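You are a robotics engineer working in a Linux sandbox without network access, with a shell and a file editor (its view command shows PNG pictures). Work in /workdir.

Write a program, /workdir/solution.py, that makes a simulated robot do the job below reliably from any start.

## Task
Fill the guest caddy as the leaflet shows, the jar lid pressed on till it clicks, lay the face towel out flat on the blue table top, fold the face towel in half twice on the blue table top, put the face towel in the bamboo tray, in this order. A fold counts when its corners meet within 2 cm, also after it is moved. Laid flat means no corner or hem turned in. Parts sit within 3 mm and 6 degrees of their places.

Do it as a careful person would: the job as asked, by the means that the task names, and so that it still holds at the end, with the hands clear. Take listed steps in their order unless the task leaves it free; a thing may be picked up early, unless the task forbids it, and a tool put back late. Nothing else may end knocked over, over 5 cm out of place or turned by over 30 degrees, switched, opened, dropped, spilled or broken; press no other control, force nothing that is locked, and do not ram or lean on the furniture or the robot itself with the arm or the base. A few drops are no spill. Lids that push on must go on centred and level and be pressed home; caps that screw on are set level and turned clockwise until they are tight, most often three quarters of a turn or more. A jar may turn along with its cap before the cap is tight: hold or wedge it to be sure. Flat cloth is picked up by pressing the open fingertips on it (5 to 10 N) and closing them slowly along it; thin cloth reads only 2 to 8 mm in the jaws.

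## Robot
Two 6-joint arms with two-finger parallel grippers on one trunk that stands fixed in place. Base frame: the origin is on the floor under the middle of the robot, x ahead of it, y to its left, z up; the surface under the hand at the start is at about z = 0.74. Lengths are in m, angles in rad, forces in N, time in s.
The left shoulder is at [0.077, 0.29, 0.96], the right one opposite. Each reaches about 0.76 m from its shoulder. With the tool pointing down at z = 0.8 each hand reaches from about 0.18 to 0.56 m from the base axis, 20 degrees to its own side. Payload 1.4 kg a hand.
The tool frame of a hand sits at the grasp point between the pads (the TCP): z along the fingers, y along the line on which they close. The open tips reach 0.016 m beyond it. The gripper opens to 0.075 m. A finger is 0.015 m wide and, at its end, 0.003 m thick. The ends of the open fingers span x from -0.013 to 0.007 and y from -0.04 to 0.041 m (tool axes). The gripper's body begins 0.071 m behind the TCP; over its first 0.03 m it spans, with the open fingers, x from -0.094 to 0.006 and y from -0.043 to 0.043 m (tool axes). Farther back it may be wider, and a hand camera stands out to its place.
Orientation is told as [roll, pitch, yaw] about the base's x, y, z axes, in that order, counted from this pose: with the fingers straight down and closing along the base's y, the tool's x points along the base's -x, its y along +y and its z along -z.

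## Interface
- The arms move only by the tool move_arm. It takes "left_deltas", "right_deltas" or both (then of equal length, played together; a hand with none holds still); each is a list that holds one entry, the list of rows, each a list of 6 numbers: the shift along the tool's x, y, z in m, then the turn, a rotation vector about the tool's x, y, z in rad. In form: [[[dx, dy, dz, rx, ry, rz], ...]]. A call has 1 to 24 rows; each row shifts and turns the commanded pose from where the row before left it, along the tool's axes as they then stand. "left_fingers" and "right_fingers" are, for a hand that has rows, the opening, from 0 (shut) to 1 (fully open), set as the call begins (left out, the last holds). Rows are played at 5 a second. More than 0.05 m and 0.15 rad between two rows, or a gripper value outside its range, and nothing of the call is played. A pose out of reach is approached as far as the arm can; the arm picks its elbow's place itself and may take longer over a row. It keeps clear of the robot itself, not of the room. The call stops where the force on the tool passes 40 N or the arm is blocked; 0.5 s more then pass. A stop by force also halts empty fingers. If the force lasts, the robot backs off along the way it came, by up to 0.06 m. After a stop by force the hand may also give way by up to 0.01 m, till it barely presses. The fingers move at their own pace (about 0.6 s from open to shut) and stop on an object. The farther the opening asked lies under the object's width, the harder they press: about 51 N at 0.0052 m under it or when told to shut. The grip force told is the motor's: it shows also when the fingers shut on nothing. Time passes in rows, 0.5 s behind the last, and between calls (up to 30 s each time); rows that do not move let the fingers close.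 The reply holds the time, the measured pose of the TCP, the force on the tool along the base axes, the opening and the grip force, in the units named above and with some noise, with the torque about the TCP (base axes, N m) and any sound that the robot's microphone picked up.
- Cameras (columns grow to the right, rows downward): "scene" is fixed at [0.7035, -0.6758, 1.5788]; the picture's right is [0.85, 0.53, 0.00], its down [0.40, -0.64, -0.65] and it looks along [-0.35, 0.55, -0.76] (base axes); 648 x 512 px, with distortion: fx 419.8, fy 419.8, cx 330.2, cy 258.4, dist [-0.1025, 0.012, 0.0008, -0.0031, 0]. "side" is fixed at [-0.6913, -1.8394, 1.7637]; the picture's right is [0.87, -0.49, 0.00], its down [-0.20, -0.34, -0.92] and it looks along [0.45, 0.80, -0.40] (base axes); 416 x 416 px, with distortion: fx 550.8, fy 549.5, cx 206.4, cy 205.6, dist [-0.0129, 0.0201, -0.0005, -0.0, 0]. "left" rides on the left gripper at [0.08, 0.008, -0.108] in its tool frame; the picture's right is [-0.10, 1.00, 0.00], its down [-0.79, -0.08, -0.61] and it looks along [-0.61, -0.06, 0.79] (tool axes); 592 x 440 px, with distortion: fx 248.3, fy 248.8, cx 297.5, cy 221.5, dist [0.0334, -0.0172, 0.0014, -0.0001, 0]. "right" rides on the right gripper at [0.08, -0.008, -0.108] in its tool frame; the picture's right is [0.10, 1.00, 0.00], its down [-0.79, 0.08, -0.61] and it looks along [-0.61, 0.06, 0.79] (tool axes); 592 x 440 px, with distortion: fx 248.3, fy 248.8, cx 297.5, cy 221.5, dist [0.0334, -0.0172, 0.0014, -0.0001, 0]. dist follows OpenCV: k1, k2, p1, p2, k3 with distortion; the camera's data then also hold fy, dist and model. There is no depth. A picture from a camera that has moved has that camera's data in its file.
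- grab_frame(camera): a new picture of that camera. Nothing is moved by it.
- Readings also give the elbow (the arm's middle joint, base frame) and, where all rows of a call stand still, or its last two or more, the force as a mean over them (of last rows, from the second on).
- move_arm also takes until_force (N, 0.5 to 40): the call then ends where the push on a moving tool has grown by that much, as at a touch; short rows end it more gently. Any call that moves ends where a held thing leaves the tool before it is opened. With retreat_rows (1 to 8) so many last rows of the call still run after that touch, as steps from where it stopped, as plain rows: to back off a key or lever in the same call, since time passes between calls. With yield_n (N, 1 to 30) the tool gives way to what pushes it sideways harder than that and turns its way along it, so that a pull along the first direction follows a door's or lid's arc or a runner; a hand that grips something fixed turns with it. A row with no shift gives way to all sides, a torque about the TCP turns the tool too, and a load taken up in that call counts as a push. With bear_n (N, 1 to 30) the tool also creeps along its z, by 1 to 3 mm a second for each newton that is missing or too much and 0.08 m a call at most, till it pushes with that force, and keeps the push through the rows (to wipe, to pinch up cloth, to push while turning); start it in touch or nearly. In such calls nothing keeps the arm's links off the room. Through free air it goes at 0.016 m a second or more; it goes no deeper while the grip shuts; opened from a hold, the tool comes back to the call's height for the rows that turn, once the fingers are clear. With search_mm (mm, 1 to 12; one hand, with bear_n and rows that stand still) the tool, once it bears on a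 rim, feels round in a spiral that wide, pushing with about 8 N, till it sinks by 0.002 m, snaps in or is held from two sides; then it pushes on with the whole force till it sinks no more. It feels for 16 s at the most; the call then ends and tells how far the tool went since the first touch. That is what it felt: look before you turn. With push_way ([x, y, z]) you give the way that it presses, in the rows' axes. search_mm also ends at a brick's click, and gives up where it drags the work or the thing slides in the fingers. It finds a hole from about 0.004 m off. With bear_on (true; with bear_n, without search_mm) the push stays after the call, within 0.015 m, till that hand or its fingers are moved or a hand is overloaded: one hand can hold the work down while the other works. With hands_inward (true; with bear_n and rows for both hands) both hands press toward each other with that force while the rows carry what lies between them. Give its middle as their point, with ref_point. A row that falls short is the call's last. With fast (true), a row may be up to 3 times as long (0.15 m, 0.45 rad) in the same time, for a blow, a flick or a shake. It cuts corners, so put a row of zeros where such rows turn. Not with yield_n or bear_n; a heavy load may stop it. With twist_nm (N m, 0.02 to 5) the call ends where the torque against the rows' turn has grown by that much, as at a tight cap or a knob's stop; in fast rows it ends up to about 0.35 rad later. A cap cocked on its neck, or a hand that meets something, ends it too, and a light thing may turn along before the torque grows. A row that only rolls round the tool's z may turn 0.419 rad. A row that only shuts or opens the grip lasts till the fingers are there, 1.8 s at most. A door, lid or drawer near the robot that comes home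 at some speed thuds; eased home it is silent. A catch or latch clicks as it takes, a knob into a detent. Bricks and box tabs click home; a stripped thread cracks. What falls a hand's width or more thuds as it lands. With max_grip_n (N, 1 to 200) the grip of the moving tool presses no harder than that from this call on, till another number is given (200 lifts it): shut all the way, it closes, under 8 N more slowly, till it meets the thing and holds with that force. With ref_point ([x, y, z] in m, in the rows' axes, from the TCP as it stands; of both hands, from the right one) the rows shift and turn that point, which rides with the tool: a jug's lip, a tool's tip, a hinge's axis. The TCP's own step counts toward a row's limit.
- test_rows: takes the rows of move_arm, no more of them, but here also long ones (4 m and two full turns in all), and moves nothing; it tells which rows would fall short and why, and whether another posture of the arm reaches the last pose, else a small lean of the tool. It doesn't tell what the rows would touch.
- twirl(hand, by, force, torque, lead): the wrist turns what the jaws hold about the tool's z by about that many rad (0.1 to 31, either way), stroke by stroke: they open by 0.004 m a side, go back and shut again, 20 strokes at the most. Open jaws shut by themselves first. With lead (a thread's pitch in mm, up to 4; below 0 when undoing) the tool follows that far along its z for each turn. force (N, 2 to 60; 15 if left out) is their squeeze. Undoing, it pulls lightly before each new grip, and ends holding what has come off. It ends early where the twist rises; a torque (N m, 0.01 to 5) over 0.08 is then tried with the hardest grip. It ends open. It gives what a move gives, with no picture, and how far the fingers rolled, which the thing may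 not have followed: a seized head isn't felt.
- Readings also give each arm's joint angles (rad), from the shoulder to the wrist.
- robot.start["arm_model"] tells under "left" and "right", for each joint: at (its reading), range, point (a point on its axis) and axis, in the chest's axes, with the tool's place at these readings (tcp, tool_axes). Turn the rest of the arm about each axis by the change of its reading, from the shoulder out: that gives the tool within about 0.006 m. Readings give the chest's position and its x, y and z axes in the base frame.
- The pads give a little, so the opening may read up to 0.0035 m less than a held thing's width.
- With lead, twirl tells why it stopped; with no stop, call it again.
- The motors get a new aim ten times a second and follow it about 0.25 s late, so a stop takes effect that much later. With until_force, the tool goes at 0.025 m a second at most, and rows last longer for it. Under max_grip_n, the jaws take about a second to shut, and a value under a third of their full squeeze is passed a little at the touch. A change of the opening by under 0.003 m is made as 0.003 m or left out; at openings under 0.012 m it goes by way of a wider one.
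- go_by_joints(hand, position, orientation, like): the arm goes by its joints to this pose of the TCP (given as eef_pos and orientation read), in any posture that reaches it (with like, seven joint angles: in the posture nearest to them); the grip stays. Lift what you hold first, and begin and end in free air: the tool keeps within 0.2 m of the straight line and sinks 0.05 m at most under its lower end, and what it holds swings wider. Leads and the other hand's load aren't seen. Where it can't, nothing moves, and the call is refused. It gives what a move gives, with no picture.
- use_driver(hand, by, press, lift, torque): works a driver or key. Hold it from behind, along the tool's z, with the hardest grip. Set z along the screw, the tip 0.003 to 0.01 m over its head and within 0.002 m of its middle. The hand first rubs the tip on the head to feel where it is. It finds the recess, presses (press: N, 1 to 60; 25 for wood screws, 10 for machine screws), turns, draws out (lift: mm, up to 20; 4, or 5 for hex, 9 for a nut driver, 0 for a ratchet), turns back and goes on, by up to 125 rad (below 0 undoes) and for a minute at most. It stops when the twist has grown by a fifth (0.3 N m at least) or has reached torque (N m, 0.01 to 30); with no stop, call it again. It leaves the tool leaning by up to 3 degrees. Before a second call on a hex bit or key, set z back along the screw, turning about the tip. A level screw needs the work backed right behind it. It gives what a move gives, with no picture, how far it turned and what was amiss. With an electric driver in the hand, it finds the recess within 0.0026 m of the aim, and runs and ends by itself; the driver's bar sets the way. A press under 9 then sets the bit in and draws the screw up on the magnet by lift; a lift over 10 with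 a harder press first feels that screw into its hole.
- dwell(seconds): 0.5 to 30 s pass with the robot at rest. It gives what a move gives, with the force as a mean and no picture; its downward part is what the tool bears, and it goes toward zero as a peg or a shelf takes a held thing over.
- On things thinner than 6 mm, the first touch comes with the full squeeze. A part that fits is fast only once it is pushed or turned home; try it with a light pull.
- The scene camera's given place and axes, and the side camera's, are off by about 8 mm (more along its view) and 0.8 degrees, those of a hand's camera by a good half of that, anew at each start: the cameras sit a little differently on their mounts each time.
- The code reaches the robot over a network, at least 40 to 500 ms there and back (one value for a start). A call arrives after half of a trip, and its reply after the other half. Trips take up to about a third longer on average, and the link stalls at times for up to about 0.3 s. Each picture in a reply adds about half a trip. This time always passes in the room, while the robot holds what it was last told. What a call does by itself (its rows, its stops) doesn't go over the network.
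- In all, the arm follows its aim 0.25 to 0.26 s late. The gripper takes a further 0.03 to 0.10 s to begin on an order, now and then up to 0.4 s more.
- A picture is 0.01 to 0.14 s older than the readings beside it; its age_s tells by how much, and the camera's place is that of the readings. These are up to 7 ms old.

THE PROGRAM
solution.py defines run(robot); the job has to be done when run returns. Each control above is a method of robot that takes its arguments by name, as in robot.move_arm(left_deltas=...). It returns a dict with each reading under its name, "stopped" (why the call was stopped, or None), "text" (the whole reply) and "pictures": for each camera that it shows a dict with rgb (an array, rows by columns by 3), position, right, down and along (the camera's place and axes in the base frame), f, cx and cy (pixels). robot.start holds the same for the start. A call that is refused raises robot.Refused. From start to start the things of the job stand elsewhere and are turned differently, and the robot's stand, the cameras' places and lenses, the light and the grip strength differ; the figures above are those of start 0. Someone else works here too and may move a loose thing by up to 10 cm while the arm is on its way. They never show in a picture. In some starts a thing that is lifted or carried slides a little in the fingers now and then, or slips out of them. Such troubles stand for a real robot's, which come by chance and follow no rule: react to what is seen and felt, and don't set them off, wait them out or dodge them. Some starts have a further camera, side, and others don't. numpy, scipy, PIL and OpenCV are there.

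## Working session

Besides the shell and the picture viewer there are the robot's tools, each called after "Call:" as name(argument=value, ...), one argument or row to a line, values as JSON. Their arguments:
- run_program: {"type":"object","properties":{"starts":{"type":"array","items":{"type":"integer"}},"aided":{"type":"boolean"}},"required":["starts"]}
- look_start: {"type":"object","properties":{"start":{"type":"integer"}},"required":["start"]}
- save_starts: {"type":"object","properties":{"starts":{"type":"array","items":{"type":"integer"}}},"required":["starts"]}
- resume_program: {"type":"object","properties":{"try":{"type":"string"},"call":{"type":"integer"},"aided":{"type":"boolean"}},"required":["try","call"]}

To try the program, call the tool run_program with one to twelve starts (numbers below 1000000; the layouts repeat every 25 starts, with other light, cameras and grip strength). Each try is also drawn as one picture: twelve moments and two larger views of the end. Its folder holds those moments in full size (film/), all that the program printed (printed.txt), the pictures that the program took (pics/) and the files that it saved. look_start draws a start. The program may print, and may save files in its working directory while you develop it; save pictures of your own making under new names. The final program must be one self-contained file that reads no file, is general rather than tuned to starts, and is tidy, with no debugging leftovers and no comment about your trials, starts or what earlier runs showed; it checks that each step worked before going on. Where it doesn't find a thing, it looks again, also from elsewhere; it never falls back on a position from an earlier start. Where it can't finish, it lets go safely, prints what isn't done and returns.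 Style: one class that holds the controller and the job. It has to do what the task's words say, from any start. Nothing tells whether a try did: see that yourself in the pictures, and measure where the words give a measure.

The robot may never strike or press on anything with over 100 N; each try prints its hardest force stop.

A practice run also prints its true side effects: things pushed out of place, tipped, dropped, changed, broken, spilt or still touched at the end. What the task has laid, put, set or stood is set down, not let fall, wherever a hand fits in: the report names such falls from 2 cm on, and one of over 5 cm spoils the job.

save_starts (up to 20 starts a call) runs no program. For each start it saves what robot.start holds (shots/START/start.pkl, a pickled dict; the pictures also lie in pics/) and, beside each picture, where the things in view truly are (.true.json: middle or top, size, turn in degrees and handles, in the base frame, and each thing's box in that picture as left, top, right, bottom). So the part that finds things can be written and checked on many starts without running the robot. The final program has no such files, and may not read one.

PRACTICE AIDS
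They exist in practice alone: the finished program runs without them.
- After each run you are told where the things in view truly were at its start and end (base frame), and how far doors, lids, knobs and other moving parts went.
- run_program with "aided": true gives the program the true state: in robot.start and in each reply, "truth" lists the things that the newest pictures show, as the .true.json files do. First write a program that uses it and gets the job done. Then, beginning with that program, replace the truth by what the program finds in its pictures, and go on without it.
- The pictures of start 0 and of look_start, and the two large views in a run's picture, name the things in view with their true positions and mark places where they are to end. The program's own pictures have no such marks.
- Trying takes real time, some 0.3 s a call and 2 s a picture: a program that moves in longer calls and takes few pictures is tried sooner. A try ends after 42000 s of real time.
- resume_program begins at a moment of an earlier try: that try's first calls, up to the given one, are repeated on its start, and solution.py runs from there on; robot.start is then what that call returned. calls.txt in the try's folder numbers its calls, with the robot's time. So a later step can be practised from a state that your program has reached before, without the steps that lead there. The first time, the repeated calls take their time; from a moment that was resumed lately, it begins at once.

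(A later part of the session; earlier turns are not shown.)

```bash
cd /workdir/dev; sed -n '/def fold_again/,$p' src_071/70_towel.py; grep -n "^QUARTER\|^STORED\|^HALF" src_071/35_cloth.py src_057/35_cloth.py
```

```text
    def fold_again(self, half, square):
        """The right hand turns the left half of the doubled towel over onto the right half."""
        hand, left = "right", leftwards(half)
        ahead = -turned_left(left)
        spot, grip = self.scoop(half[3], -left, -0.05 * ahead, 2, SCOOPS[2])
        bite, beside = -grip @ left, grip @ ahead
        goal, start = Record(xy=half[2], inward=unit(left - ahead)), self.tip(hand)

        def arc(shares):
            end = at(goal.xy + (beside + 0.001) * ahead + 0.017 * left, TABLE + 0.02)
            return [start + share * (end - start) + 0.095 * np.sin(np.pi * share) * UP
                    for share in shares]

        def leaning(roll):
            return {hand: np.array([*spot.attitude[:2], roll])}

        put_roll = next((roll for roll in np.arange(0.85, 0.35, -0.1) if self.room(
            hand, tip_at(arc([1.0])[0], tool_axes(*leaning(roll)[hand])), 0.024, 0.0,
            self.solids()) > 0.003), 0.35)
        self.carry({hand: arc(np.linspace(0.05, 0.5, 10))}, leaning(0.25), 0.015)
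        goal.xy = square_corner(self.look(hand), goal, HALF.level)
        self.carry({hand: arc(np.linspace(0.55, 1.0, 10))}, leaning(put_roll), 0.012)
        self.let_slip({hand: -(bite + 0.004) * left}, 0.024)
        return goal.xy + TOWEL / 2 * np.array([left - ahead, -ahead, 0 * ahead, left])

    def tray_ways(self, quarter):
        """The ways along the tray's rims that are nearest to those from the folded towel's open
        side to its fold, and from its hems to its crease."""
        own = heading(leftwards(quarter))
        way = yawed(own + wrap(heading(self.things["tray"].axes[:, 0]) - own, np.pi / 2))[:2, 0]
        return way, turned_left(way)

    def stroke(self, quarter, level, *shifts):
        """Sets the shut fingers lightly on the folded towel, and takes it along by the shifts."""
        start = quarter.mean(0) + 0.02 * unit(quarter[2] - quarter[1])
        ways = [leftwards(quarter)] + [self.tray_ways(quarter)[0]] * len(shifts)
        spots = [self.spot("right", [], at(start + shift, level + LIGHT), heading(way) - np.pi / 2,
                           opening=0.0, but=["tray"]) for shift, way in zip((0.0, *shifts), ways)]
        if None in spots:
            raise Trouble("no way to stroke the towel")
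        poses = [pose_of(spot) for spot in spots]
        self.park("left")
        self.travel({"right": raised(poses[0], 0.035)}, 0.0)
        self.settle("right", raised(poses[0], 0.02), 0.0015, 2)
        stop = self.go("right", *poses, poses[-1], raised(poses[-1], 0.035), step=0.008)
        if stop:
            raise Trouble(stop)

    def free_corner(self, quarter, level):
        """Where the outermost layers of the folded towel end at the corner at which they are free,
        and the way from there to the corner of its top layer."""
        spot = self.spot("right", corners_of(quarter)[2:3], at(quarter.mean(0), level),
                         heading(leftwards(quarter)) - np.pi / 2, but=["tray"])
        if spot is None:
            raise Trouble("no way to look at the towel's corners")
        view = self.sight({"right": spot}, partial(square_corner, z=level + 0.002), OPENING)
        corner = spot.corners[0]
        return corner.xy, top_corner(view, corner, level + 0.009) - corner.xy

    def even_out(self, corners, lie, allowed):
        """Where the layers of the folded towel end farther apart than allowed, nudges them against
        the tray's rim, from outside or inside.  Gives the towel's new corners, or else None."""
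        quarter = np.roll(corners, int(lie is STORED), 0)
        corner, gap = self.free_corner(quarter, lie.level)
        if norm(gap) < allowed:
            return None
        quarter, ways = quarter + corner - quarter[2], np.array(self.tray_ways(quarter))
        tray, sides = self.things["tray"].p[:2], norm(quarter[[3, 1]] - corner)
        if lie is STORED:
            stop = [-0.098, -0.098]
        else:
            stop = [SHAPES["tray"].size[1], np.clip((corner - tray) @ ways[1], -0.08, -0.025)]
            gap = (gap @ ways[0]) * ways[0]
        shift = tray + (stop + sides / 2) @ ways - quarter.mean(0)
        self.stroke(quarter, lie.level, shift, shift - gap)
        return quarter + shift

    def put_in_tray(self, quarter, square):
        """Lifts the folded towel by its open side and draws it out in the tray, that side towards
        the robot."""
        hand, above = "right", self.things["tray"].p + [-0.07, 0.0, 0.22]
        short = 0.04 - self.off_tray((quarter[1:2] + 2 * quarter[2]) / 3)[0]
        if short > 0.008:
            shift = short * self.tray_ways(quarter)[0]
            self.stroke(quarter, QUARTER.level, shift)
            quarter = quarter + shift
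        self.travel({hand: self.lifted(hand, (above, tool_axes(0.0, 0.1)), 0.0)}, OPENING)
        if "tray" not in self.look(hand).landmarks:
            del self.things["tray"]
            self.find(["tray"], [hand])
        inward, (left, back) = leftwards(quarter), self.tray_ways(quarter)
        spot, grip = self.scoop(quarter[2], inward, 0.05 * turned_left(inward), 4, SCOOPS[4])
        bite, beside = grip @ inward, grip @ turned_left(inward)
        hanging = 0.15 - bite
        self.carry({hand: [self.tip(hand) + at(far * inward, height) for far, height in
                           ((0.02, 0.06), (0.07, hanging + 0.01), (0.09, hanging + 0.05))]},
                   {hand: np.array([*spot.attitude[:2], 0.22])}, 0.015)
        end = self.things["tray"].p[:2] + (0.08 - bite) * back + (beside - 0.08) * left

        def lead(stations, roll, step, **options):
            if not self.holds_cloth(hand, 4):
                raise Trouble("a layer of the towel has slipped out")
            self.carry({hand: [at(end - share * hanging * back, TABLE + height)
                               for share, height in stations]},
                       {hand: np.array([heading(left) - np.pi, spot.attitude[1], roll])}, step, **options)

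        lead([(1.12, hanging + 0.06)], 0.3, 0.02, rest=3)
        lead([(1.12, hanging + 0.03), (0.87, 0.92 * hanging), (0.38, 0.48 * hanging), (0.13, 0.035),
              (0.0, 0.027)], 0.5, 0.012)
        self.let_slip({hand: 0.04 * back}, 0.055)
        return self.things["tray"].p[:2] + 0.17 * SQUARE

    def in_place(self, cloth, lie, slack):
        """Whether the towel is in the tray when stored, and else wholly on the table."""
        off = self.off_tray(cloth.points)
        if lie is STORED:
            return off.max() < 0.003 + slack
        overhang = (self.table_front or 0.0) - cloth.points[:, 0].min()
        return max(overhang - 0.005, -off.min()) < 4 * slack + 0.01 * (lie is not FLAT)

    def do_towel(self):
        """Looks after each step whether the towel lies as it should.  A step that has left it as it
        was is tried again; where it has come to lie otherwise, all begins anew."""
        steps = (self.fold_once, self.fold_again, self.put_in_tray)
        square = self.towel_place()
        points, done, tries = square + [0.04, 0.0], 0, 0
        for look in range(LOOKS):
            lie, slack = (FLAT, HALF, QUARTER, STORED)[done], 0.0002 * max(look - LOOKS / 2, 0)
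            try:
                cloth = self.see_towel(points, lie.level)
                points, corners = cloth.points[::20], neat_corners(cloth, lie, slack)
                if corners is not None and self.in_place(cloth, lie, slack) and tries < 5:
                    tries, self.tried = tries + 1, []
                    nudged = self.even_out(corners, lie, MISMATCH + 0.0015 * tries + slack) \
                        if lie in (QUARTER, STORED) else None
                    if nudged is not None:
                        points = nudged
                    elif lie is STORED:
                        return
                    else:
                        points = steps[done](corners, square)
                        done, tries = done + 1, 0
                    continue
                points = square = self.towel_place()
                done, tries = 0, 0
                if lie is FLAT:
                    self.spread_out(cloth, square)
                else:   # by the corner at which its layers are free
                    self.shake_out(cloth, square, cloth.middle + [0.1 if lie is STORED else -0.1, 0.1], DEEP)
            except Trouble as trouble:
                print("Towel:", trouble)
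                self.put_cloth_down(square)
        raise Trouble("the towel is not folded and in the tray")
src_071/35_cloth.py:33:HALF = Lie((TOWEL, 0.147), 0.013, 0.012, 0.014, {2: 0.016, 3: 0.016}, CLOTH + 0.003)
src_071/35_cloth.py:34:QUARTER = Lie((0.15, 0.15), 0.02, 0.025, 0.016, {2: 0.019}, CLOTH + 0.008)
src_071/35_cloth.py:35:STORED = Lie((0.15, 0.15), 0.025, 0.022, 0.018, {1: 0.019}, CLOTH + 0.012)
src_057/35_cloth.py:26:HALF = Lie((TOWEL, 0.147), 0.013, 0.018, 0.014, {2: 0.016, 3: 0.016}, CLOTH + 0.003)
src_057/35_cloth.py:27:QUARTER = Lie((0.15, 0.15), 0.02, 0.025, 0.016, {2: 0.019}, CLOTH + 0.008)
src_057/35_cloth.py:28:STORED = Lie((0.15, 0.15), 0.025, 0.03, 0.018, {1: 0.019}, CLOTH + 0.012)
```

```bash
cd /workdir/dev; cp -r ../src src_073; python - <<'E'
from ed import edit
edit('src/70_towel.py',
('''    def layer_gap(self, quarter, lie):''','''    def in_place(''','''    def layer_gap(self, quarter, lie):
        """The way from where the outermost layers of the folded towel end to the corner of its top
        layer, at the corner where they are free."""
        spot = self.spot("right", [corners_of(quarter)[2]], at(quarter.mean(0), lie.level),
                         heading(leftwards(quarter)) - np.pi / 2, but=["tray"])
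        if spot is None:
            raise Trouble("no way to look at the towel's corners")
        view = self.sight({"right": spot}, partial(square_corner, z=lie.level + 0.002), OPENING)
        return top_corner(view, spot.corners[0], lie.level + 0.009) - spot.corners[0].xy

    def put_in_tray(self, quarter, square):
        """Lifts the folded towel by its open side and draws it out in the tray."""
        hand, above = "right", self.things["tray"].p + [-0.07, 0.0, 0.22]
        self.travel({hand: self.lifted(hand, (above, tool_axes(0.0, 0.1)), 0.0)}, OPENING)
        if "tray" not in self.look(hand).landmarks:
            del self.things["tray"]
            self.find(["tray"], [hand])
        tray, inward = self.things["tray"], leftwards(quarter)
        ahead, left = yawed(wrap(heading(tray.axes[:, 0]), np.pi / 2))[:2, :2].T
        (yaw, pitch), grip = self.scoop(quarter[2], inward, ALONG * turned_left(inward), 4)
        bite, beside = grip @ inward, grip @ turned_left(inward)
        hanging, end = 0.15 - bite, tray.p[:2] + (0.078 - beside) * ahead + (bite - 0.075) * left
        self.carry({hand: [self.tip(hand) + at(far * inward, height) for far, height in
                           ((0.02, 0.06), (0.07, hanging + 0.01), (0.09, hanging + 0.06))]},
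                   {hand: np.array([yaw, pitch, 0.22])}, 0.015)

        def lead(stations, roll, step, **options):
            if not self.holds_cloth(hand, 4):
                raise Trouble("a layer of the towel has slipped out")
            self.carry({hand: [at(end + share * hanging * left, TABLE + height)
                               for share, height in stations]},
                       {hand: np.array([heading(ahead), pitch, roll])}, step, **options)

        lead([(1.12, hanging + 0.06)], 0.3, 0.02, rest=3)
        lead([(1.12, hanging + 0.03), (0.87, 0.92 * hanging), (0.38, 0.48 * hanging), (0.13, 0.035),
              (0.0, 0.027)], PUT_ROLL, 0.012)
        self.let_slip({hand: -0.04 * left}, 0.055)
        return tray.p[:2] + 0.17 * SQUARE

'''),
('''        lies = (FLAT, HALF, QUARTER, TURNED, STORED)
        steps = (self.fold_once, self.fold_again, self.turn_over, self.put_in_tray)
''','''        lies, steps = (FLAT, HALF, QUARTER, STORED), (self.fold_once, self.fold_again, self.put_in_tray)
'''),
('''                else:   # by a corner at which its layers are free
                    self.shake_out(cloth, square, cloth.middle + [-0.1, 0.1 if 2 in lie.free else -0.1], DEEP)''',
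'''                else:   # by the corner at which its layers are free
                    self.shake_out(cloth, square, cloth.middle + [-0.1, 0.1], DEEP)'''),
("heading(inward) + twist, pitches=(0.3","heading(inward) + SLANT + twist, pitches=(0.3"))
edit('src/35_cloth.py',
("SHORT = 0.033 ","SLANT = 0.28\nPUT_ROLL = 0.5\nSHORT = 0.019 "),
('''QUARTER = Lie((0.15, 0.15), 0.02, 0.025, 0.016, {2: 0.022}, 0.04, CLOTH + 0.008)
TURNED = Lie((0.15, 0.15), 0.022, 0.022, 0.016, {3: 0.019}, 0.018, CLOTH + 0.008)
STORED = Lie((0.15, 0.15), 0.025, 0.022, 0.018, {3: 0.019}, 0.018, CLOTH + 0.012)''',
'''QUARTER = Lie((0.15, 0.15), 0.02, 0.025, 0.016, {2: 0.019}, 0.018, CLOTH + 0.008)
STORED = Lie((0.15, 0.15), 0.025, 0.022, 0.018, {2: 0.019}, 0.018, CLOTH + 0.012)'''))
E
cat > x29r.py <<'E'
def stack(J, tag):
    c = tw(J)[ORDER[0]]; L = (c[:, :2] - c[0, :2]) @ AX.T; t = J.tip('right')
    log('%-8s' % tag, 'w', im(norm(c[:, None, :2] - c[:, :2]).max()), 'f', im(L[1:, 0]), 'o', im(L[1:, 1]), 'z', im(c[:, 2] - TABLE), 'BR', im(c[0, :2]), 'j', mm(J.reading['right_opening']))
def halfs(J, tag):
    c = tw(J)[ORDER[0]]; u = unit((c[2] + c[3] - c[0] - c[1])[:2]); AX[:] = -turned_left(u), u; L = c[:, :2] @ AX.T
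    log('%-8s' % tag, 'TR-BR', im(L[1] - L[0]), 'TL-BL', im(L[2] - L[3]), 'z', im(c[:, 2] - TABLE), 'j', jaws(J))
ORDER = [None]; AX = np.zeros((2, 2)); SHOTS = []
def shot(J): SHOTS.append(J.robot.grab_frame(camera='right')['pictures']['right']['rgb']); cv2.imwrite('shots.png', np.vstack([np.hstack([s[40:400, 130:470, ::-1] for s in (SHOTS + [SHOTS[0] * 0] * 4)[i:i + 4]]) for i in range(0, len(SHOTS), 4)]))
def again(J, q, lie): return quadrangle(J.see_towel(q, lie.level)).corners
_carry = GuestCaddyJob.carry
def carry(J, *a, **k):
    _carry(J, *a, **k)
    if inspect.stack()[1].function == 'fold_once': halfs(J, 'f1.carry')
GuestCaddyJob.carry = carry
def main(robot):
    J = resumed(robot); STEP[:] = 'x', 0
    c = tw(J); k = np.argsort(np.arctan2(*(c - c.mean(0))[:, 1::-1].T)); o = np.roll(k, -np.argmin(c[k, :2] @ [1, -1])); ORDER[0] = o[[1, 2, 3, 0]]
    q = again(J, c[o, :2], FLAT); square = J.towel_place()
    exec(DO, globals(), dict(J=J, q=q, square=square))
run = tapped(main)
E
sed -i 's/(FLAT, HALF, QUARTER, STORED)/(FLAT, HALF, QUARTER, STORED)/' xw.py
cat > rf.sh <<'E'
#!/bin/bash
cd /workdir/dev; python rs2.py ${2:-056_start301} ${3:-49} x29r.py "DO='''$(cat $1)'''" && python -m py_compile ../solution.py && echo built; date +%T
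E
chmod +x rf.sh; cat > do8.txt <<'E'
p=J.fold_once(q,square); halfs(J,"f1")
q=again(J,p,HALF); shot(J)
p=J.fold_again(q,None); stack(J,"f2")
q=again(J,p,QUARTER); log("GAP",im(J.layer_gap(q,QUARTER))); shot(J)
p=J.put_in_tray(q,None); stack(J,"tray")
q=again(J,p,STORED); shot(J)
log("GAP",im(J.layer_gap(q,STORED))); shot(J)
E
./rf.sh do8.txt
```

```text
built
18:19:33
```

Call:
resume_program(
  try="056_start301",
  call=49,
  aided=true,
)

```text
start 301: the program ran to its end; ended at 229 s after 85 calls; force stops 0; side effects: none; picture: runs/074_start301/film.png
truly, at the start (base frame, m): tooth mug middle [0.414, 0.314, 0.782], turned -97.0 degrees; balm jar middle [0.301, 0.327, 0.767], turned -106.0 degrees; soap dish middle [0.385, 0.088, 0.753], turned -152.0 degrees; lotion bottle middle [0.445, 0.168, 0.784], turned -90.0 degrees; guest soap middle [0.39, 0.394, 0.751], turned -112.0 degrees; jar lid middle [0.341, 0.194, 0.747], turned -49.0 degrees; face towel middle [0.511, -0.2, 0.762], its own corners [[0.58, -0.107, 0.743], [0.553, -0.245, 0.743], [0.546, -0.296, 0.744], [0.394, -0.121, 0.749]], 31% lying open; blue table top top [0.63, -0.12, 0.74], turned -90.0 degrees; bamboo tray top [0.455, -0.47, 0.745], turned -90.0 degrees; guest caddy middle [0.53, 0.19, 0.751], turned -90.0 degrees; bamboo tray middle [0.455, -0.47, 0.751], turned -90.0 degrees
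truly, at the end (base frame, m): tooth mug middle [0.414, 0.314, 0.782], turned -97.0 degrees; balm jar middle [0.301, 0.327, 0.767], turned -106.0 degrees; soap dish middle [0.385, 0.088, 0.753], turned -152.0 degrees; lotion bottle middle [0.445, 0.168, 0.784], turned -90.0 degrees; guest soap middle [0.39, 0.394, 0.751], turned -112.0 degrees; jar lid middle [0.341, 0.194, 0.747], turned -49.0 degrees; face towel middle [0.462, -0.474, 0.757], its own corners [[0.526, -0.551, 0.757], [0.525, -0.55, 0.751], [0.521, -0.54, 0.748], [0.524, -0.544, 0.769]], 27% lying open; blue table top top [0.63, -0.12, 0.74], turned -90.0 degrees; bamboo tray top [0.455, -0.47, 0.745], turned -90.0 degrees; bamboo tray middle [0.455, -0.47, 0.751], turned -90.0 degrees; glazed planter middle [0.885, -0.59, 0.825], turned -90.0 degrees; guest caddy middle [0.53, 0.19, 0.751], turned -90.0 degrees
```

```bash
cd /workdir; dev/last.sh | grep -v "\.c[0-9]\|look\|near left" | tail -40; cp runs/074_start301/shots.png dev/view/a.png
```

```text
18:27:04
runs/074_start301
[59 117] see_towel neat [0] seen 1.00 area 0.0839 [[282,10],[285,-276],[580,-276],[573,13]] sides [286,295,288,291] missing [0,4,6,3] misfit 5 rag [12
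[59 117] STEP f1 
[69 135] f1.p1 [[554,16,743],[560,-281,743],[308,-280,743],[311,15,751]] open 0.86 near [243,252,252,243] wide 387 [3.4,3.1] [[427,-15,759],[430,-253,
[71 140] f1.carry TR-BR [13,-6] TL-BL [24,1] z [31,41,35,27] j [3.4,2.7]
[73 144] f1.carry TR-BR [-5,-10] TL-BL [2,-5] z [4,5,8,3] j [3.4,2.7]
[75 148] f1.carry TR-BR [-5,-9] TL-BL [-1,-4] z [5,8,9,3] j [3.4,2.7]
[78 152] f1.end [[462,-31,749],[446,-329,748],[450,-320,745],[462,-27,743]] open 0.51 near [4,10,10,4] wide 302 [30.3,29.9] []
[79 152] f1       TR-BR [-4,-9] TL-BL [0,-4] z [5,8,9,3] j [30.3,29.9]
[83 162] see_towel neat [1] seen 1.00 area 0.0433 [[318,-22],[304,-315],[449,-328],[466,-31]] sides [294,145,297,149] missing [0,3,6,6] misfit 6 rag [
[84 162] STEP f2 
[90 171] f2.s1 [[444,-46,758],[448,-325,749],[451,-318,745],[445,-42,744]] open 0.48 near [4,8,8,4] wide 283 [75.1,4.4] [[413,-64,744]]
[99 183] f2.end [[446,-327,755],[445,-333,749],[449,-326,744],[446,-318,762]] open 0.28 near [3,6,3,9] wide 15 [75.1,24.1] []
[100 183] f2       w 15 f [-4,-3,-3] o [-7,-1,8] z [4,9,15,22] BR [449,-326] j 24.1
[103 188] see_towel neat [2,3] seen 1.00 area 0.0215 [[316,-172],[301,-319],[443,-331],[461,-180]] sides [148,142,152,146] missing [4,3,1,4] misfit 3 
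[105 192] GAP [-3,15]
[106 192] STEP tray 
[116 206] tray.s1 [[442,-305,766],[437,-304,754],[437,-293,748],[436,-305,798]] open 0.22 near [5,1,11,1] wide 13 [75.1,10.9] [[390,-277,751]]
[126 222] tray.end [[526,-551,757],[525,-550,751],[521,-540,748],[524,-544,769]] open 0.27 near [1,1,5,5] wide 12 [75.1,55.4] []
[127 222] tray     w 12 f [4,6,3] o [-10,-11,-4] z [8,11,17,29] BR [521,-540] j 55.4
[130 225] see_towel neat [2,3] seen 1.00 area 0.0237 [[388,-393],[380,-542],[528,-554],[551,-400]] sides [149,149,156,163] missing [6,3,2,6] misfit 4 
[133 229] GAP [-5,9]
```

View /workdir/dev/view/a.png

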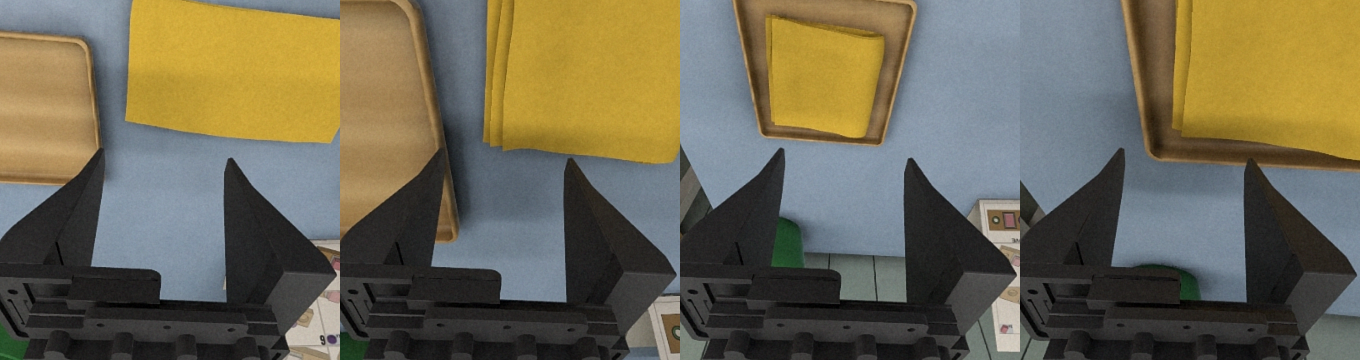

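```bash
cd /workdir/dev; cat t_dry.py; cat lib.py | head -40; cat seq.sh; cat x20.py
```

```text
from t_flip import *
import traceback
def dry(J):
    "perfect kinematic tracking; notes leans and gaps"
    J.reading=dict(J.reading); J.notes=[]; J.gap=1; J.rows_n=0
    def play(aims,fingers=None,**o):
        for i in range(len(next(iter(aims.values())))):
            for h,a in aims.items(): J.aims[h]=np.array(a[i])
            J.gap=min(J.gap,arms_gap(J.arms,J.aims,.03)); J.rows_n+=1
        for h in aims:
            q=J.aims[h]; p,ax=forward(J.arms[h],q)[:2]
            J.reading[h+'_eef_pos']=p; J.reading[h+'_orientation']=Rotation.from_matrix(ax@DOWN).as_euler('xyz')
            full=np.array(J.reading[h+'_joint angles'],float); full[J.arms[h].used]=q; J.reading[h+'_joint angles']=full
        for h,w in (fingers or {}).items(): J.reading[h+'_opening']=max(w,.004)
    J.play=play; J.holds_cloth=lambda *a:True; J.look=lambda h:Record(landmarks=['tray','caddy']); J.give=lambda h,q,f:np.zeros(6)
    al=J.aloft
    def aloft(h,tips,atts):
        r=al(h,tips,atts); lean=max(norm(rotvec(a@tool_axes(*t).T)) for (p,a),t in zip(r,atts))
        bad=sum(not J.reaches(h,p,opening=.01) for p in r)
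        if lean>.05 or bad: J.notes.append('%s%d:%.1f%s'%(h[0],J.step,lean,'!%d'%bad if bad else ''))
        J.step+=1; return r
    J.aloft=aloft
    lp=J.let_slip
    def ls(o,*a): J.notes.append("[%s]"%" ".join("%.2f"%J.attitude(h)[2] for h in o)); return lp(o,*a)
    J.let_slip=ls
    sp=J.spot
    def spot(h,*a,**k):
        r=sp(h,*a,**k); J.notes.append('%s p%s'%(h[0],r and r.attitude[1])); return r
    J.spot=spot
import lib
LAG[:]=0
square_corner=lambda v,c,z=0:c.xy
GuestCaddyJob.scoop.__globals__['square_corner']=square_corner
if __name__=='__main__':
  for s in [int(a) for a in sys.argv[1:]] or [1,2,3,5,7,12,14,17,18,19,21,22]:
    J=full_job(s); dry(J); sq=J.towel_place(); pts=sq; print(s,'front %.3f'%J.table_front,'near',sq[0],sq[1])
    for f in (J.fold_once,J.fold_again,J.put_in_tray):
        J.notes=[];J.step=0;J.gap=1;J.rows_n=0;t0=time.time()
        try: old=pts; pts=f(pts,sq); pts=np.roll(pts,-np.argmin(pts@[1,-1]),0)
        except Trouble as e: J.notes.append('TROUBLE %s'%e)
        print('   ',f.__name__[:9],' '.join(J.notes),'gap %.3f rows %d cpu %.1f'%(J.gap,J.rows_n,time.time()-t0))
        if 'TROUBLE' in ''.join(J.notes): break
        J.park('left','right')
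import glob,sys,pickle,json,os,time
sys.path.insert(0,'/workdir/dev')
open('/tmp/all.py','w').write(''.join(open(_f).read() for _f in sorted(glob.glob('/workdir/src/*.py'))))
exec(compile(open('/tmp/all.py').read(),'/tmp/all.py','exec'))
from cam import load, truth
from montage import montage
np.set_printoptions(precision=2,suppress=True,linewidth=200)
NAMES={'soap dish':'dish','guest soap':'soap','balm jar':'jar','jar lid':'lid','lotion bottle':'bottle','tooth mug':'mug','guest caddy':'caddy','bamboo tray':'tray','leaflet':'leaflet'}
def rpy(o): return Rotation.from_euler('xyz',o).as_matrix()@DOWN
def bgr(v): return np.ascontiguousarray(np.clip(v['rgb'] if isinstance(v,dict) else v.rgb,0,255).astype(np.uint8)[...,::-1])
def true_pose(t):
    return np.array([t['centre'][0],t['centre'][1],t['foot_top_z'][0]]),yawed(np.radians(t['yaw']+90))
def big(v,s=3): return cv2.resize(bgr(v),None,fx=s,fy=s,interpolation=cv2.INTER_CUBIC)
def dots(o,uv,s=3,col=(0,0,255),r=1):
    for a in np.reshape(uv,(-1,2)):
        if np.abs(a).max()<5000: cv2.circle(o,tuple(((a+0.5)*s-0.5).round().astype(int).tolist()),r,col,-1)

def log(*a): print(*a)
def run_log(r):
    D=pickle.load(open(glob.glob(f'/workdir/runs/{r}/log.pkl')[0],'rb'))
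    for n,kw,rr in D['calls']:
        for p in (rr.get('pictures') or {}).values(): p['rgb']=cv2.imdecode(p['rgb'],1)
    return D
class Fake:
    def __init__(s,start): s.start=start
    def grab_frame(s,camera): return s.r
    def dwell(s,seconds): return s.reading
def replay(r,upto=None):
    "yields (call number, job, view, reply) for each hand picture"
    D=run_log(r); rb=Fake(D['start']); J=GuestCaddyJob(rb)
    for i,(n,kw,rr) in enumerate(D['calls'][:upto]):
        if n=='grab_frame':
            if kw['camera'] in HANDS: rb.r=rr; yield i+1,J,J.look(kw['camera']),rr
        elif 'left_eef_pos' in rr: J.reading=rr
def top(views,c,half=0.25,z=0.744,s=1000):
    g=np.moveaxis(np.mgrid[c[0]+half:c[0]-half:-1/s,c[1]+half:c[1]-half:-1/s],0,-1)
    ims=[sample(v.rgb,project(v,np.dstack([g,np.full(g.shape[:2],z)]))) for v in views]
    o=np.ascontiguousarray(np.max(ims,0).astype(np.uint8)[...,::-1])
    return o,(lambda p:((np.array(c[:2])+half-np.array(p)[...,:2])*s)[...,::-1])
def towel_truth(rr): return next((t for t in rr.get('truth') or [] if t['name']=='face towel'),None)
#!/bin/bash
# seq.sh RUN: one line per start with the steps and how open the towel lay after each
for d in /workdir/runs/${1}_start*; do echo -n "${d##*start}: "; grep -E '^\[[0-9]+ [0-9]+\] ([a-z0-9]+\.end|END|TROUBLE [a-z0-9]+ )' $d/log.txt | grep -v 'TROUBLE in' | sed -E 's/^\[([0-9]+) [0-9]+\] (f2|tray)\.end .*wide ([0-9]+).*/\2@\1(w\3)/; s/^\[([0-9]+) [0-9]+\] f1\.end .*near \[([0-9, ]+)\].*/f1@\1(\2)/; s/^\[([0-9]+) [0-9]+\] ([a-z0-9]+)\.end .*open ([0-9.]+) .*/\2@\1(\3)/; s/^\[[0-9 ]+\] TROUBLE.*/!/; s/^\[[0-9 ]+\] END.*wide ([0-9]+).*/END(w\1)/; s/, /,/g' | tr '\n' ' '; echo; done
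def main(robot):
    J = GuestCaddyJob(robot)
    J.do_job(); rel(J, 'END'); log('PARTS', [n + in_seat(J, n)[1:] for n in SEATS])
run = tapped(main)
```

```bash
cd /workdir/dev; sed -i 's/^GuestCaddyJob.scoop.__globals__.*/&\ntop_corner=lambda v,c,z:c.xy/; s/    for f in (J.fold_once,J.fold_again,J.put_in_tray):/    gap=lambda q,s:(J.layer_gap(q,QUARTER),q)[1]\n    for f in (J.fold_once,J.fold_again,gap,J.put_in_tray,gap):/' t_dry.py; timeout 570 python t_dry.py 0 1 2 3 5 7 12 14 17 18 19 21 22 2>&1 | cut -c1-190
```

```text
0 front 0.205 near [0.24 0.04] [ 0.24 -0.25]
    fold_once l p0.3 r p0.3 l p0.3 r p0.3 l2:0.1 r7:0.1 [0.70 -0.60] r9:0.1 gap 0.068 rows 93 cpu 2.1
    fold_agai r p0.15 r p0.15 [0.75] gap 0.260 rows 69 cpu 1.5
Traceback (most recent call last):
  File "/workdir/dev/t_dry.py", line 41, in <module>
    try: old=pts; pts=f(pts,sq); pts=np.roll(pts,-np.argmin(pts@[1,-1]),0)
                      ~^^^^^^^^
  File "/workdir/dev/t_dry.py", line 38, in <lambda>
    gap=lambda q,s:(J.layer_gap(q,QUARTER),q)[1]
                    ~~~~~~~~~~~^^^^^^^^^^^
  File "/tmp/all.py", line 2407, in layer_gap
    return top_corner(view, spot.corners[0], lie.level + 0.009) - spot.corners[0].xy
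           ~~~~~~~~~~^^^^^^^^^^^^^^^^^^^^^^^^^^^^^^^^^^^^^^^^^^
  File "/tmp/all.py", line 779, in top_corner
    shade = np.log(view.rgb[..., :2] + 4).mean(-1) + np.minimum(-view.blue - view.red, 0.5)
                   ^^^^^^^^
AttributeError: 'types.SimpleNamespace' object has no attribute 'rgb'
```

```bash
cd /workdir/dev; sed -i "s/^top_corner=lambda v,c,z:c.xy/GuestCaddyJob.scoop.__globals__['top_corner']=lambda v,c,z:c.xy/" t_dry.py; timeout 570 python t_dry.py 0 1 2 3 5 7 12 14 17 18 19 21 22 2>&1 | sed 's/ rows.*//' | cut -c1-150
```

```text
0 front 0.205 near [0.24 0.04] [ 0.24 -0.25]
    fold_once l p0.3 r p0.3 l p0.3 r p0.3 l2:0.1 r7:0.1 [0.70 -0.60] r9:0.1 gap 0.068
    fold_agai r p0.15 r p0.15 [0.75] gap 0.260
    <lambda> r p0.0 r p0.0 gap 0.491
    put_in_tr r p0.0 r p0.0 [0.50] r4:0.1 gap 0.424
    <lambda> r p0.0 r p0.0 gap 0.505
1 front 0.255 near [0.29 0.  ] [ 0.29 -0.29]
    fold_once l p0.3 r p0.3 l p0.3 r p0.3 l2:0.3 r7:0.2 [0.70 -0.50] r9:0.1 gap 0.049
    fold_agai r p0.15 r p0.15 [0.75] gap 0.300
    <lambda> r p0.0 r p0.0 gap 0.496
    put_in_tr r p0.0 r p0.0 r2:0.1 r3:0.2 [0.41] r4:0.2 gap 0.460
    <lambda> r p0.0 r0:0.2 r p0.0 gap 0.505
2 front 0.255 near [0.29 0.1 ] [ 0.29 -0.2 ]
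    fold_once l p0.3 r p0.3 l p0.3 r p0.3 r3:0.1 [0.70 -0.70] gap 0.043
    fold_agai r p0.3 r p0.3 [0.75] gap 0.205
    <lambda> r p0.0 r p0.0 gap 0.477
    put_in_tr r p0.0 r p0.0 [0.50] r4:0.2 gap 0.402
    <lambda> r p0.0 r0:0.1 r p0.0 gap 0.504
3 front 0.155 near [0.3  0.09] [ 0.27 -0.2 ]
    fold_once l p0.3 r p0.3 l p0.3 r p0.3 r3:0.3 [0.70 -0.70] l8:0.1 gap 0.061
    fold_agai r p0.45 r p0.45 [0.85] gap 0.163
    <lambda> r p0.0 r0:0.1 r p0.0 gap 0.458
    put_in_tr r p0.0 r0:0.1 r p0.0 r1:0.1 [0.50] gap 0.372
    <lambda> r p0.0 r p0.0 gap 0.502
5 front 0.305 near [0.34 0.1 ] [ 0.34 -0.2 ]
    fold_once l p0.3 r p0.3 l p0.3 r p0.3 l2:0.1 r3:0.2 [0.70 -0.70] gap 0.079
    fold_agai r p0.45 r p0.45 [0.75] gap 0.210
    <lambda> r p0.0 r0:0.1 r p0.0 gap 0.478
    put_in_tr r p0.0 r0:0.1 r p0.0 r1:0.1 r2:0.2 r3:0.2 [0.45] r4:0.1 gap 0.413
    <lambda> r p0.0 r0:0.3 r p0.0 gap 0.503
7 front 0.205 near [ 0.24 -0.05] [ 0.24 -0.35]
    fold_once l p0.3 r p0.3 r1:0.0!1 l p0.3 r p0.3 l2:0.3 r7:0.1 [0.70 -0.60] r9:0.3 gap 0.079
    fold_agai r p0.0 r p0.0 [0.75] r3:0.1 gap 0.335
    <lambda> r p0.0 r p0.0 gap 0.498
    put_in_tr r p0.0 r p0.0 r2:0.1 r3:0.2 [0.38] r4:0.2 gap 0.491
    <lambda> r p0.0 r0:0.2 r p0.0 gap 0.505
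12 front 0.205 near [0.24 0.15] [ 0.24 -0.15]
    fold_once l p0.3 r p0.3 l p0.3 r p0.3 r3:0.3 [0.70 -0.70] l8:0.1 gap 0.070
    fold_agai r p0.45 r p0.45 [0.75] gap 0.164
    <lambda> r p0.0 r0:0.1 r p0.0 gap 0.458
    put_in_tr r p0.0 r0:0.1 r p0.0 r1:0.1 [0.50] gap 0.372
    <lambda> r p0.0 r p0.0 gap 0.501
14 front 0.255 near [ 0.29 -0.05] [ 0.29 -0.34]
    fold_once l p0.3 r p0.3 l p0.3 r p0.3 l2:0.3 r7:0.1 [0.70 -0.60] r9:0.3 gap 0.079
    fold_agai r p0.0 r p0.0 [0.75] r3:0.1 gap 0.335
    <lambda> r p0.0 r p0.0 gap 0.498
    put_in_tr r p0.0 r p0.0 r2:0.2 r3:0.3 [0.33] r4:0.2 gap 0.491
    <lambda> r p0.0 r0:0.3 r p0.0 gap 0.505
17 front 0.155 near [0.28 0.01] [ 0.28 -0.29]
    fold_once l pNone l pNone l p0.3 r p0.3 l p0.3 r p0.3 l2:0.1 r7:0.1 [0.70 -0.60] r9:0.1 gap 0.069
    fold_agai r p0.15 r p0.15 [0.75] gap 0.260
    <lambda> r p0.0 r p0.0 gap 0.491
    put_in_tr r p0.0 r p0.0 [0.50] gap 0.424
    <lambda> r p0.0 r p0.0 gap 0.505
18 front 0.155 near [ 0.28 -0.04] [ 0.28 -0.34]
    fold_once l pNone l pNone l p0.3 r p0.3 l p0.3 r p0.3 l2:0.3 r7:0.2 [0.70 -0.50] r9:0.1 gap 0.072
    fold_agai r p0.15 r p0.15 [0.75] gap 0.300
    <lambda> r p0.0 r p0.0 gap 0.496
    put_in_tr r p0.0 r p0.0 [0.50] r4:0.2 gap 0.460
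    <lambda> r p0.0 r p0.0 gap 0.505
19 front 0.305 near [ 0.34 -0.05] [ 0.34 -0.34]
    fold_once l p0.45 r p0.3 l p0.45 r p0.3 l2:0.3 [0.70 -0.70] r9:0.1 gap 0.073
    fold_agai r p0.0 r p0.0 [0.75] r3:0.1 gap 0.348
    <lambda> r p0.0 r p0.0 gap 0.498
    put_in_tr r p0.0 r p0.0 r2:0.3 r3:0.5 [0.23] r4:0.1 gap 0.491
    <lambda> r p0.15 r0:0.4 r p0.15 gap 0.505
21 front 0.255 near [0.29 0.15] [ 0.29 -0.15]
    fold_once l p0.3 r p0.3 l p0.3 r p0.3 r3:0.3 [0.70 -0.70] l8:0.1 gap 0.078
    fold_agai r p0.45 r p0.45 [0.75] gap 0.163
    <lambda> r p0.0 r0:0.1 r p0.0 gap 0.458
    put_in_tr r p0.0 r0:0.1 r p0.0 r1:0.1 [0.50] r4:0.1 gap 0.372
    <lambda> r p0.0 r0:0.1 r p0.0 gap 0.501
22 front 0.305 near [0.34 0.  ] [ 0.34 -0.29]
    fold_once l p0.3 r p0.3 l p0.3 r p0.3 l2:0.3 r7:0.1 [0.70 -0.60] r9:0.1 gap 0.079
    fold_agai r p0.15 r p0.15 [0.75] gap 0.313
    <lambda> r p0.0 r p0.0 gap 0.496
    put_in_tr r p0.0 r p0.0 r2:0.2 r3:0.4 [0.32] r4:0.1 gap 0.469
    <lambda> r p0.15 r0:0.3 r p0.15 gap 0.505
```

```bash
cd /workdir/dev; python - <<'E'
from ed import edit
edit('src/70_towel.py',
('''        ahead, left = yawed(wrap(heading(tray.axes[:, 0]), np.pi / 2))[:2, :2].T
        (yaw, pitch), grip''','''        ahead, left = yawed(wrap(heading(tray.axes[:, 0]), np.pi / 2) - TURN * np.pi / 2)[:2, :2].T
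        (yaw, pitch), grip'''),
('''        spot = self.spot("right", [corners_of(quarter)[2]], at(''','''        quarter = np.roll(quarter, 2 - min(lie.free), 0)
        spot = self.spot("right", [corners_of(quarter)[2]], at('''),
('''cloth.middle + [-0.1, 0.1], DEEP)''','''cloth.middle + [-0.1 if 2 in lie.free else 0.1, 0.1], DEEP)'''))
edit('src/35_cloth.py',("PUT_ROLL = 0.5\n","PUT_ROLL = 0.5\nTURN = 1\n"),
("0.022, 0.018, {2: 0.019}","0.022, 0.018, {1: 0.019}"),
('''    sides = sides[np.argsort(np.abs(sides[:, 1]))]   # away from the hems, and from the open side
''',''))
E
sed -i 's/for f in (J.fold_once,J.fold_again,gap,J.put_in_tray,gap)/for f in (J.fold_once,J.fold_again,J.put_in_tray,lambda q,s:(J.layer_gap(q,STORED),q)[1])/' t_dry.py; timeout 570 python t_dry.py 0 1 3 5 7 12 17 18 19 20 22 2>&1 | sed 's/ rows.*//' | grep -v fold_ | cut -c1-150
```

```text
0 front 0.205 near [0.24 0.04] [ 0.24 -0.25]
    put_in_tr r p0.0 r p0.0 [0.50] gap 0.424
    <lambda> r p0.0 r p0.0 gap 0.505
1 front 0.255 near [0.29 0.  ] [ 0.29 -0.29]
    put_in_tr r p0.0 r p0.0 [0.50] gap 0.460
    <lambda> r p0.0 r p0.0 gap 0.505
3 front 0.155 near [0.3  0.09] [ 0.27 -0.2 ]
    put_in_tr r p0.0 r0:0.1 r p0.0 r1:0.1 [0.50] gap 0.372
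    <lambda> r p0.0 r p0.0 gap 0.505
5 front 0.305 near [0.34 0.1 ] [ 0.34 -0.2 ]
    put_in_tr r p0.0 r0:0.1 r p0.0 r1:0.1 [0.50] gap 0.413
    <lambda> r p0.0 r p0.0 gap 0.505
7 front 0.205 near [ 0.24 -0.05] [ 0.24 -0.35]
    put_in_tr r p0.0 r p0.0 [0.50] gap 0.491
    <lambda> r p0.0 r p0.0 gap 0.506
12 front 0.205 near [0.24 0.15] [ 0.24 -0.15]
    put_in_tr r p0.0 r0:0.1 r p0.0 r1:0.1 [0.50] gap 0.372
    <lambda> r p0.0 r p0.0 gap 0.505
17 front 0.155 near [0.28 0.01] [ 0.28 -0.29]
    put_in_tr r p0.0 r p0.0 [0.50] gap 0.424
    <lambda> r p0.0 r p0.0 gap 0.505
18 front 0.155 near [ 0.28 -0.04] [ 0.28 -0.34]
    put_in_tr r p0.0 r p0.0 [0.50] gap 0.460
    <lambda> r p0.0 r p0.0 gap 0.505
19 front 0.305 near [ 0.34 -0.05] [ 0.34 -0.34]
    put_in_tr r p0.0 r p0.0 r2:0.2 [0.50] gap 0.491
    <lambda> r p0.15 r p0.15 gap 0.505
20 front 0.155 near [0.2 0.1] [ 0.2 -0.2]
    put_in_tr r p0.0 r p0.0 [0.50] gap 0.402
    <lambda> r p0.0 r p0.0 gap 0.505
22 front 0.305 near [0.34 0.  ] [ 0.34 -0.29]
    put_in_tr r p0.0 r p0.0 r2:0.1 [0.50] gap 0.469
    <lambda> r p0.0 r p0.0 gap 0.505
```

```bash
cd /workdir/dev; ./seq.sh 057; grep -h -B7 "TROUBLE in pinch\|TROUBLE lay" ../runs/057_start390/log.txt | grep -v settle | cut -c1-230 | head -30
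```

```text
221: lay@160(0.98) f1@182(8,12,12,8) ! f2@198(w299) down@201(0.51) ! f2@214(w300) down@217(0.51) ! f2@230(w304) down@233(0.51) down@255(0.36) tug@256(0.36) lay@279(0.47) lay@303(0.97) ! lay@338(0.96) down@341(1.0) lay@365(1.0) lay@386(1.0) f1@408(6,9,9,6) f2@428(w38) ! down@485(0.25) even@486(0.25) 
351: lay@51(0.53) lay@80(0.98) lay@116(0.96) lay@143(0.89) lay@177(1.0) f1@204(11,20,20,11) down@225(0.41) tug@226(0.41) lay@256(0.48) lay@284(1.0) lay@312(1.0) f1@338(11,9,9,11) f2@356(w28) ! down@410(0.26) even@411(0.26) ! down@470(0.26) even@471(0.26) ! down@529(0.26) even@530(0.26) 
356: down@33(0.47) tug@34(0.47) lay@65(0.85) lay@96(0.98) f1@126(50,50,32,32) f2@146(w57) ! down@165(0.32) even@166(0.32) down@173(0.32) ! down@192(0.32) even@193(0.32) down@200(0.32) ! down@219(0.31) even@220(0.31) down@227(0.31) ! down@263(0.31) even@264(0.31) down@271(0.31) down@293(0.48) tug@294(0.48) lay@320(0.76) lay@354(1.0) f1@385(15,15,20,20) down@408(0.4) tug@409(0.4) lay@437(0.76) lay@469(0.96) 
365: lay@39(0.98) lay@66(1.0) f1@97(6,10,10,6) f2@117(w25) ! down@146(0.28) even@147(0.28) ! down@214(0.28) even@215(0.28) ! down@278(0.27) even@279(0.27) ! down@336(0.28) even@337(0.28) ! tray@403(w37) down@406(0.28) tray@443(w95) END(w95) down@472(0.42) tug@473(0.42) ! lay@485(0.42) down@488(0.42) lay@515(0.7) lay@549(1.0) f1@583(6,6,11,11) f2@603(w34) down@623(0.37) tug@624(0.37) 
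376: lay@37(0.94) ! lay@77(0.96) down@80(0.98) f1@102(14,19,19,14) down@123(0.37) tug@124(0.37) lay@151(0.74) lay@176(0.99) f1@205(14,33,33,14) down@228(0.39) tug@229(0.39) lay@256(0.71) lay@284(0.99) ! lay@320(0.97) down@323(1.0) lay@352(0.85) ! lay@392(0.86) down@395(0.89) lay@435(0.83) 
381: lay@33(0.96) lay@68(1.0) f1@95(8,6,6,8) f2@115(w28) ! down@176(0.28) even@177(0.28) ! down@232(0.29) even@233(0.29) ! down@283(0.27) even@284(0.27) ! down@332(0.27) even@333(0.27) ! tray@388(w20) down@391(0.28) ! tray@444(w20) down@447(0.27) ! tray@495(w20) down@498(0.27) ! tray@540(w18) down@543(0.28) down@559(0.48) tug@560(0.48) lay@587(0.7) lay@613(0.99) 
390: lay@34(0.94) lay@67(0.88) ! lay@111(0.86) down@114(0.87) lay@137(0.87) ! lay@178(0.88) down@181(0.88) ! lay@253(0.85) down@256(0.87) lay@287(1.0) f1@314(8,4,4,8) f2@334(w25) ! down@394(0.28) even@395(0.28) ! down@462(0.26) even@463(0.26) ! down@534(0.27) even@535(0.27) ! down@602(0.27) even@603(0.27) 
401: lay@50(0.9) lay@103(0.99) lay@151(0.88) lay@180(0.98) lay@208(1.0) f1@235(8,8,21,21) f2@255(w24) ! down@312(0.27) even@313(0.27) ! down@350(0.26) even@351(0.26) down@360(0.26) down@392(0.43) tug@393(0.43) ! lay@403(0.43) down@406(0.43) lay@432(0.58) 
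406: down@33(0.48) tug@34(0.48) lay@58(0.99) f1@85(9,11,11,9) f2@105(w36) ! down@163(0.24) even@164(0.24) ! down@216(0.26) even@217(0.26) ! down@259(0.26) even@260(0.26) ! down@313(0.26) even@314(0.26) ! tray@371(w36) down@374(0.27) ! tray@403(w34) down@406(0.27) ! tray@418(w34) down@421(0.27) ! tray@432(w34) down@435(0.27) down@452(0.51) tug@453(0.51) lay@492(0.92) lay@518(0.99) f1@546(12,10,10,12) f2@566(w33) ! down@614(0.28) even@615(0.28) 
415: lay@42(0.99) lay@70(1.0) f1@97(5,12,12,5) ! f2@111(w301) down@114(0.52) f2@132(w224) ! tug@169(0.35) down@172(0.35) lay@201(0.61) lay@236(0.99) f1@268(8,8,6,6) f2@287(w211) down@308(0.43) tug@309(0.43) lay@334(0.65) lay@365(1.0) ! lay@416(0.99) down@419(1.0) f1@446(10,10,26,26) down@467(0.49) tug@468(0.49) lay@496(0.53) 
426: lay@53(0.96) ! lay@119(0.96) down@122(0.99) f1@158(21,11,11,21) down@180(0.43) tug@181(0.43) lay@213(0.61) lay@242(1.0) f1@264(6,11,11,6) f2@282(w30) ! down@333(0.26) even@334(0.26) ! down@355(0.26) even@356(0.26) ! down@367(0.26) even@368(0.26) ! down@379(0.26) even@380(0.26) ! tray@390(w11) down@393(0.26) down@415(0.56) tug@416(0.56) lay@464(0.63) lay@486(1.0) f1@507(13,4,4,13) f2@525(w25) ! down@583(0.26) even@584(0.26) 
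431: down@33(0.45) tug@34(0.45) lay@62(0.86) lay@90(1.0) f1@120(47,47,26,26) f2@140(w45) ! down@159(0.29) even@160(0.29) down@170(0.29) down@201(0.33) tug@202(0.33) down@225(0.43) tug@226(0.43) lay@253(1.0) lay@282(0.98) f1@311(30,30,51,51) down@334(0.32) tug@335(0.32) lay@363(0.77) lay@391(1.0) 
[89 180] grip [(0.0422, 0.0)]
[99 192] grip [(0.0, 28.6)]
[101 195] grip [(0.0422, 0.0)]
[107 203] grip [(0.0, 37.3)]
[109 206] grip [(0.0422, 0.0)]
[110 208] TROUBLE lay missed the towel
--
[155 308] grip [(0.0422, 0.0)]
[162 322] grip [(0.0011, 1.2)]
[164 324] grip [(0.0426, 0.0)]
[174 337] grip [(0.0, 28.9)]
[176 340] grip [(0.0418, 0.1)]
[177 341] TROUBLE lay missed the towel
--
[220 408] grip [(0.0422, 0.0)]
[235 425] grip [(0.0, 38.7)]
[237 428] grip [(0.0422, 0.0)]
[249 441] grip [(0.0, 38.9)]
[251 444] grip [(0.0422, 0.1)]
[252 445] TROUBLE lay missed the towel
```

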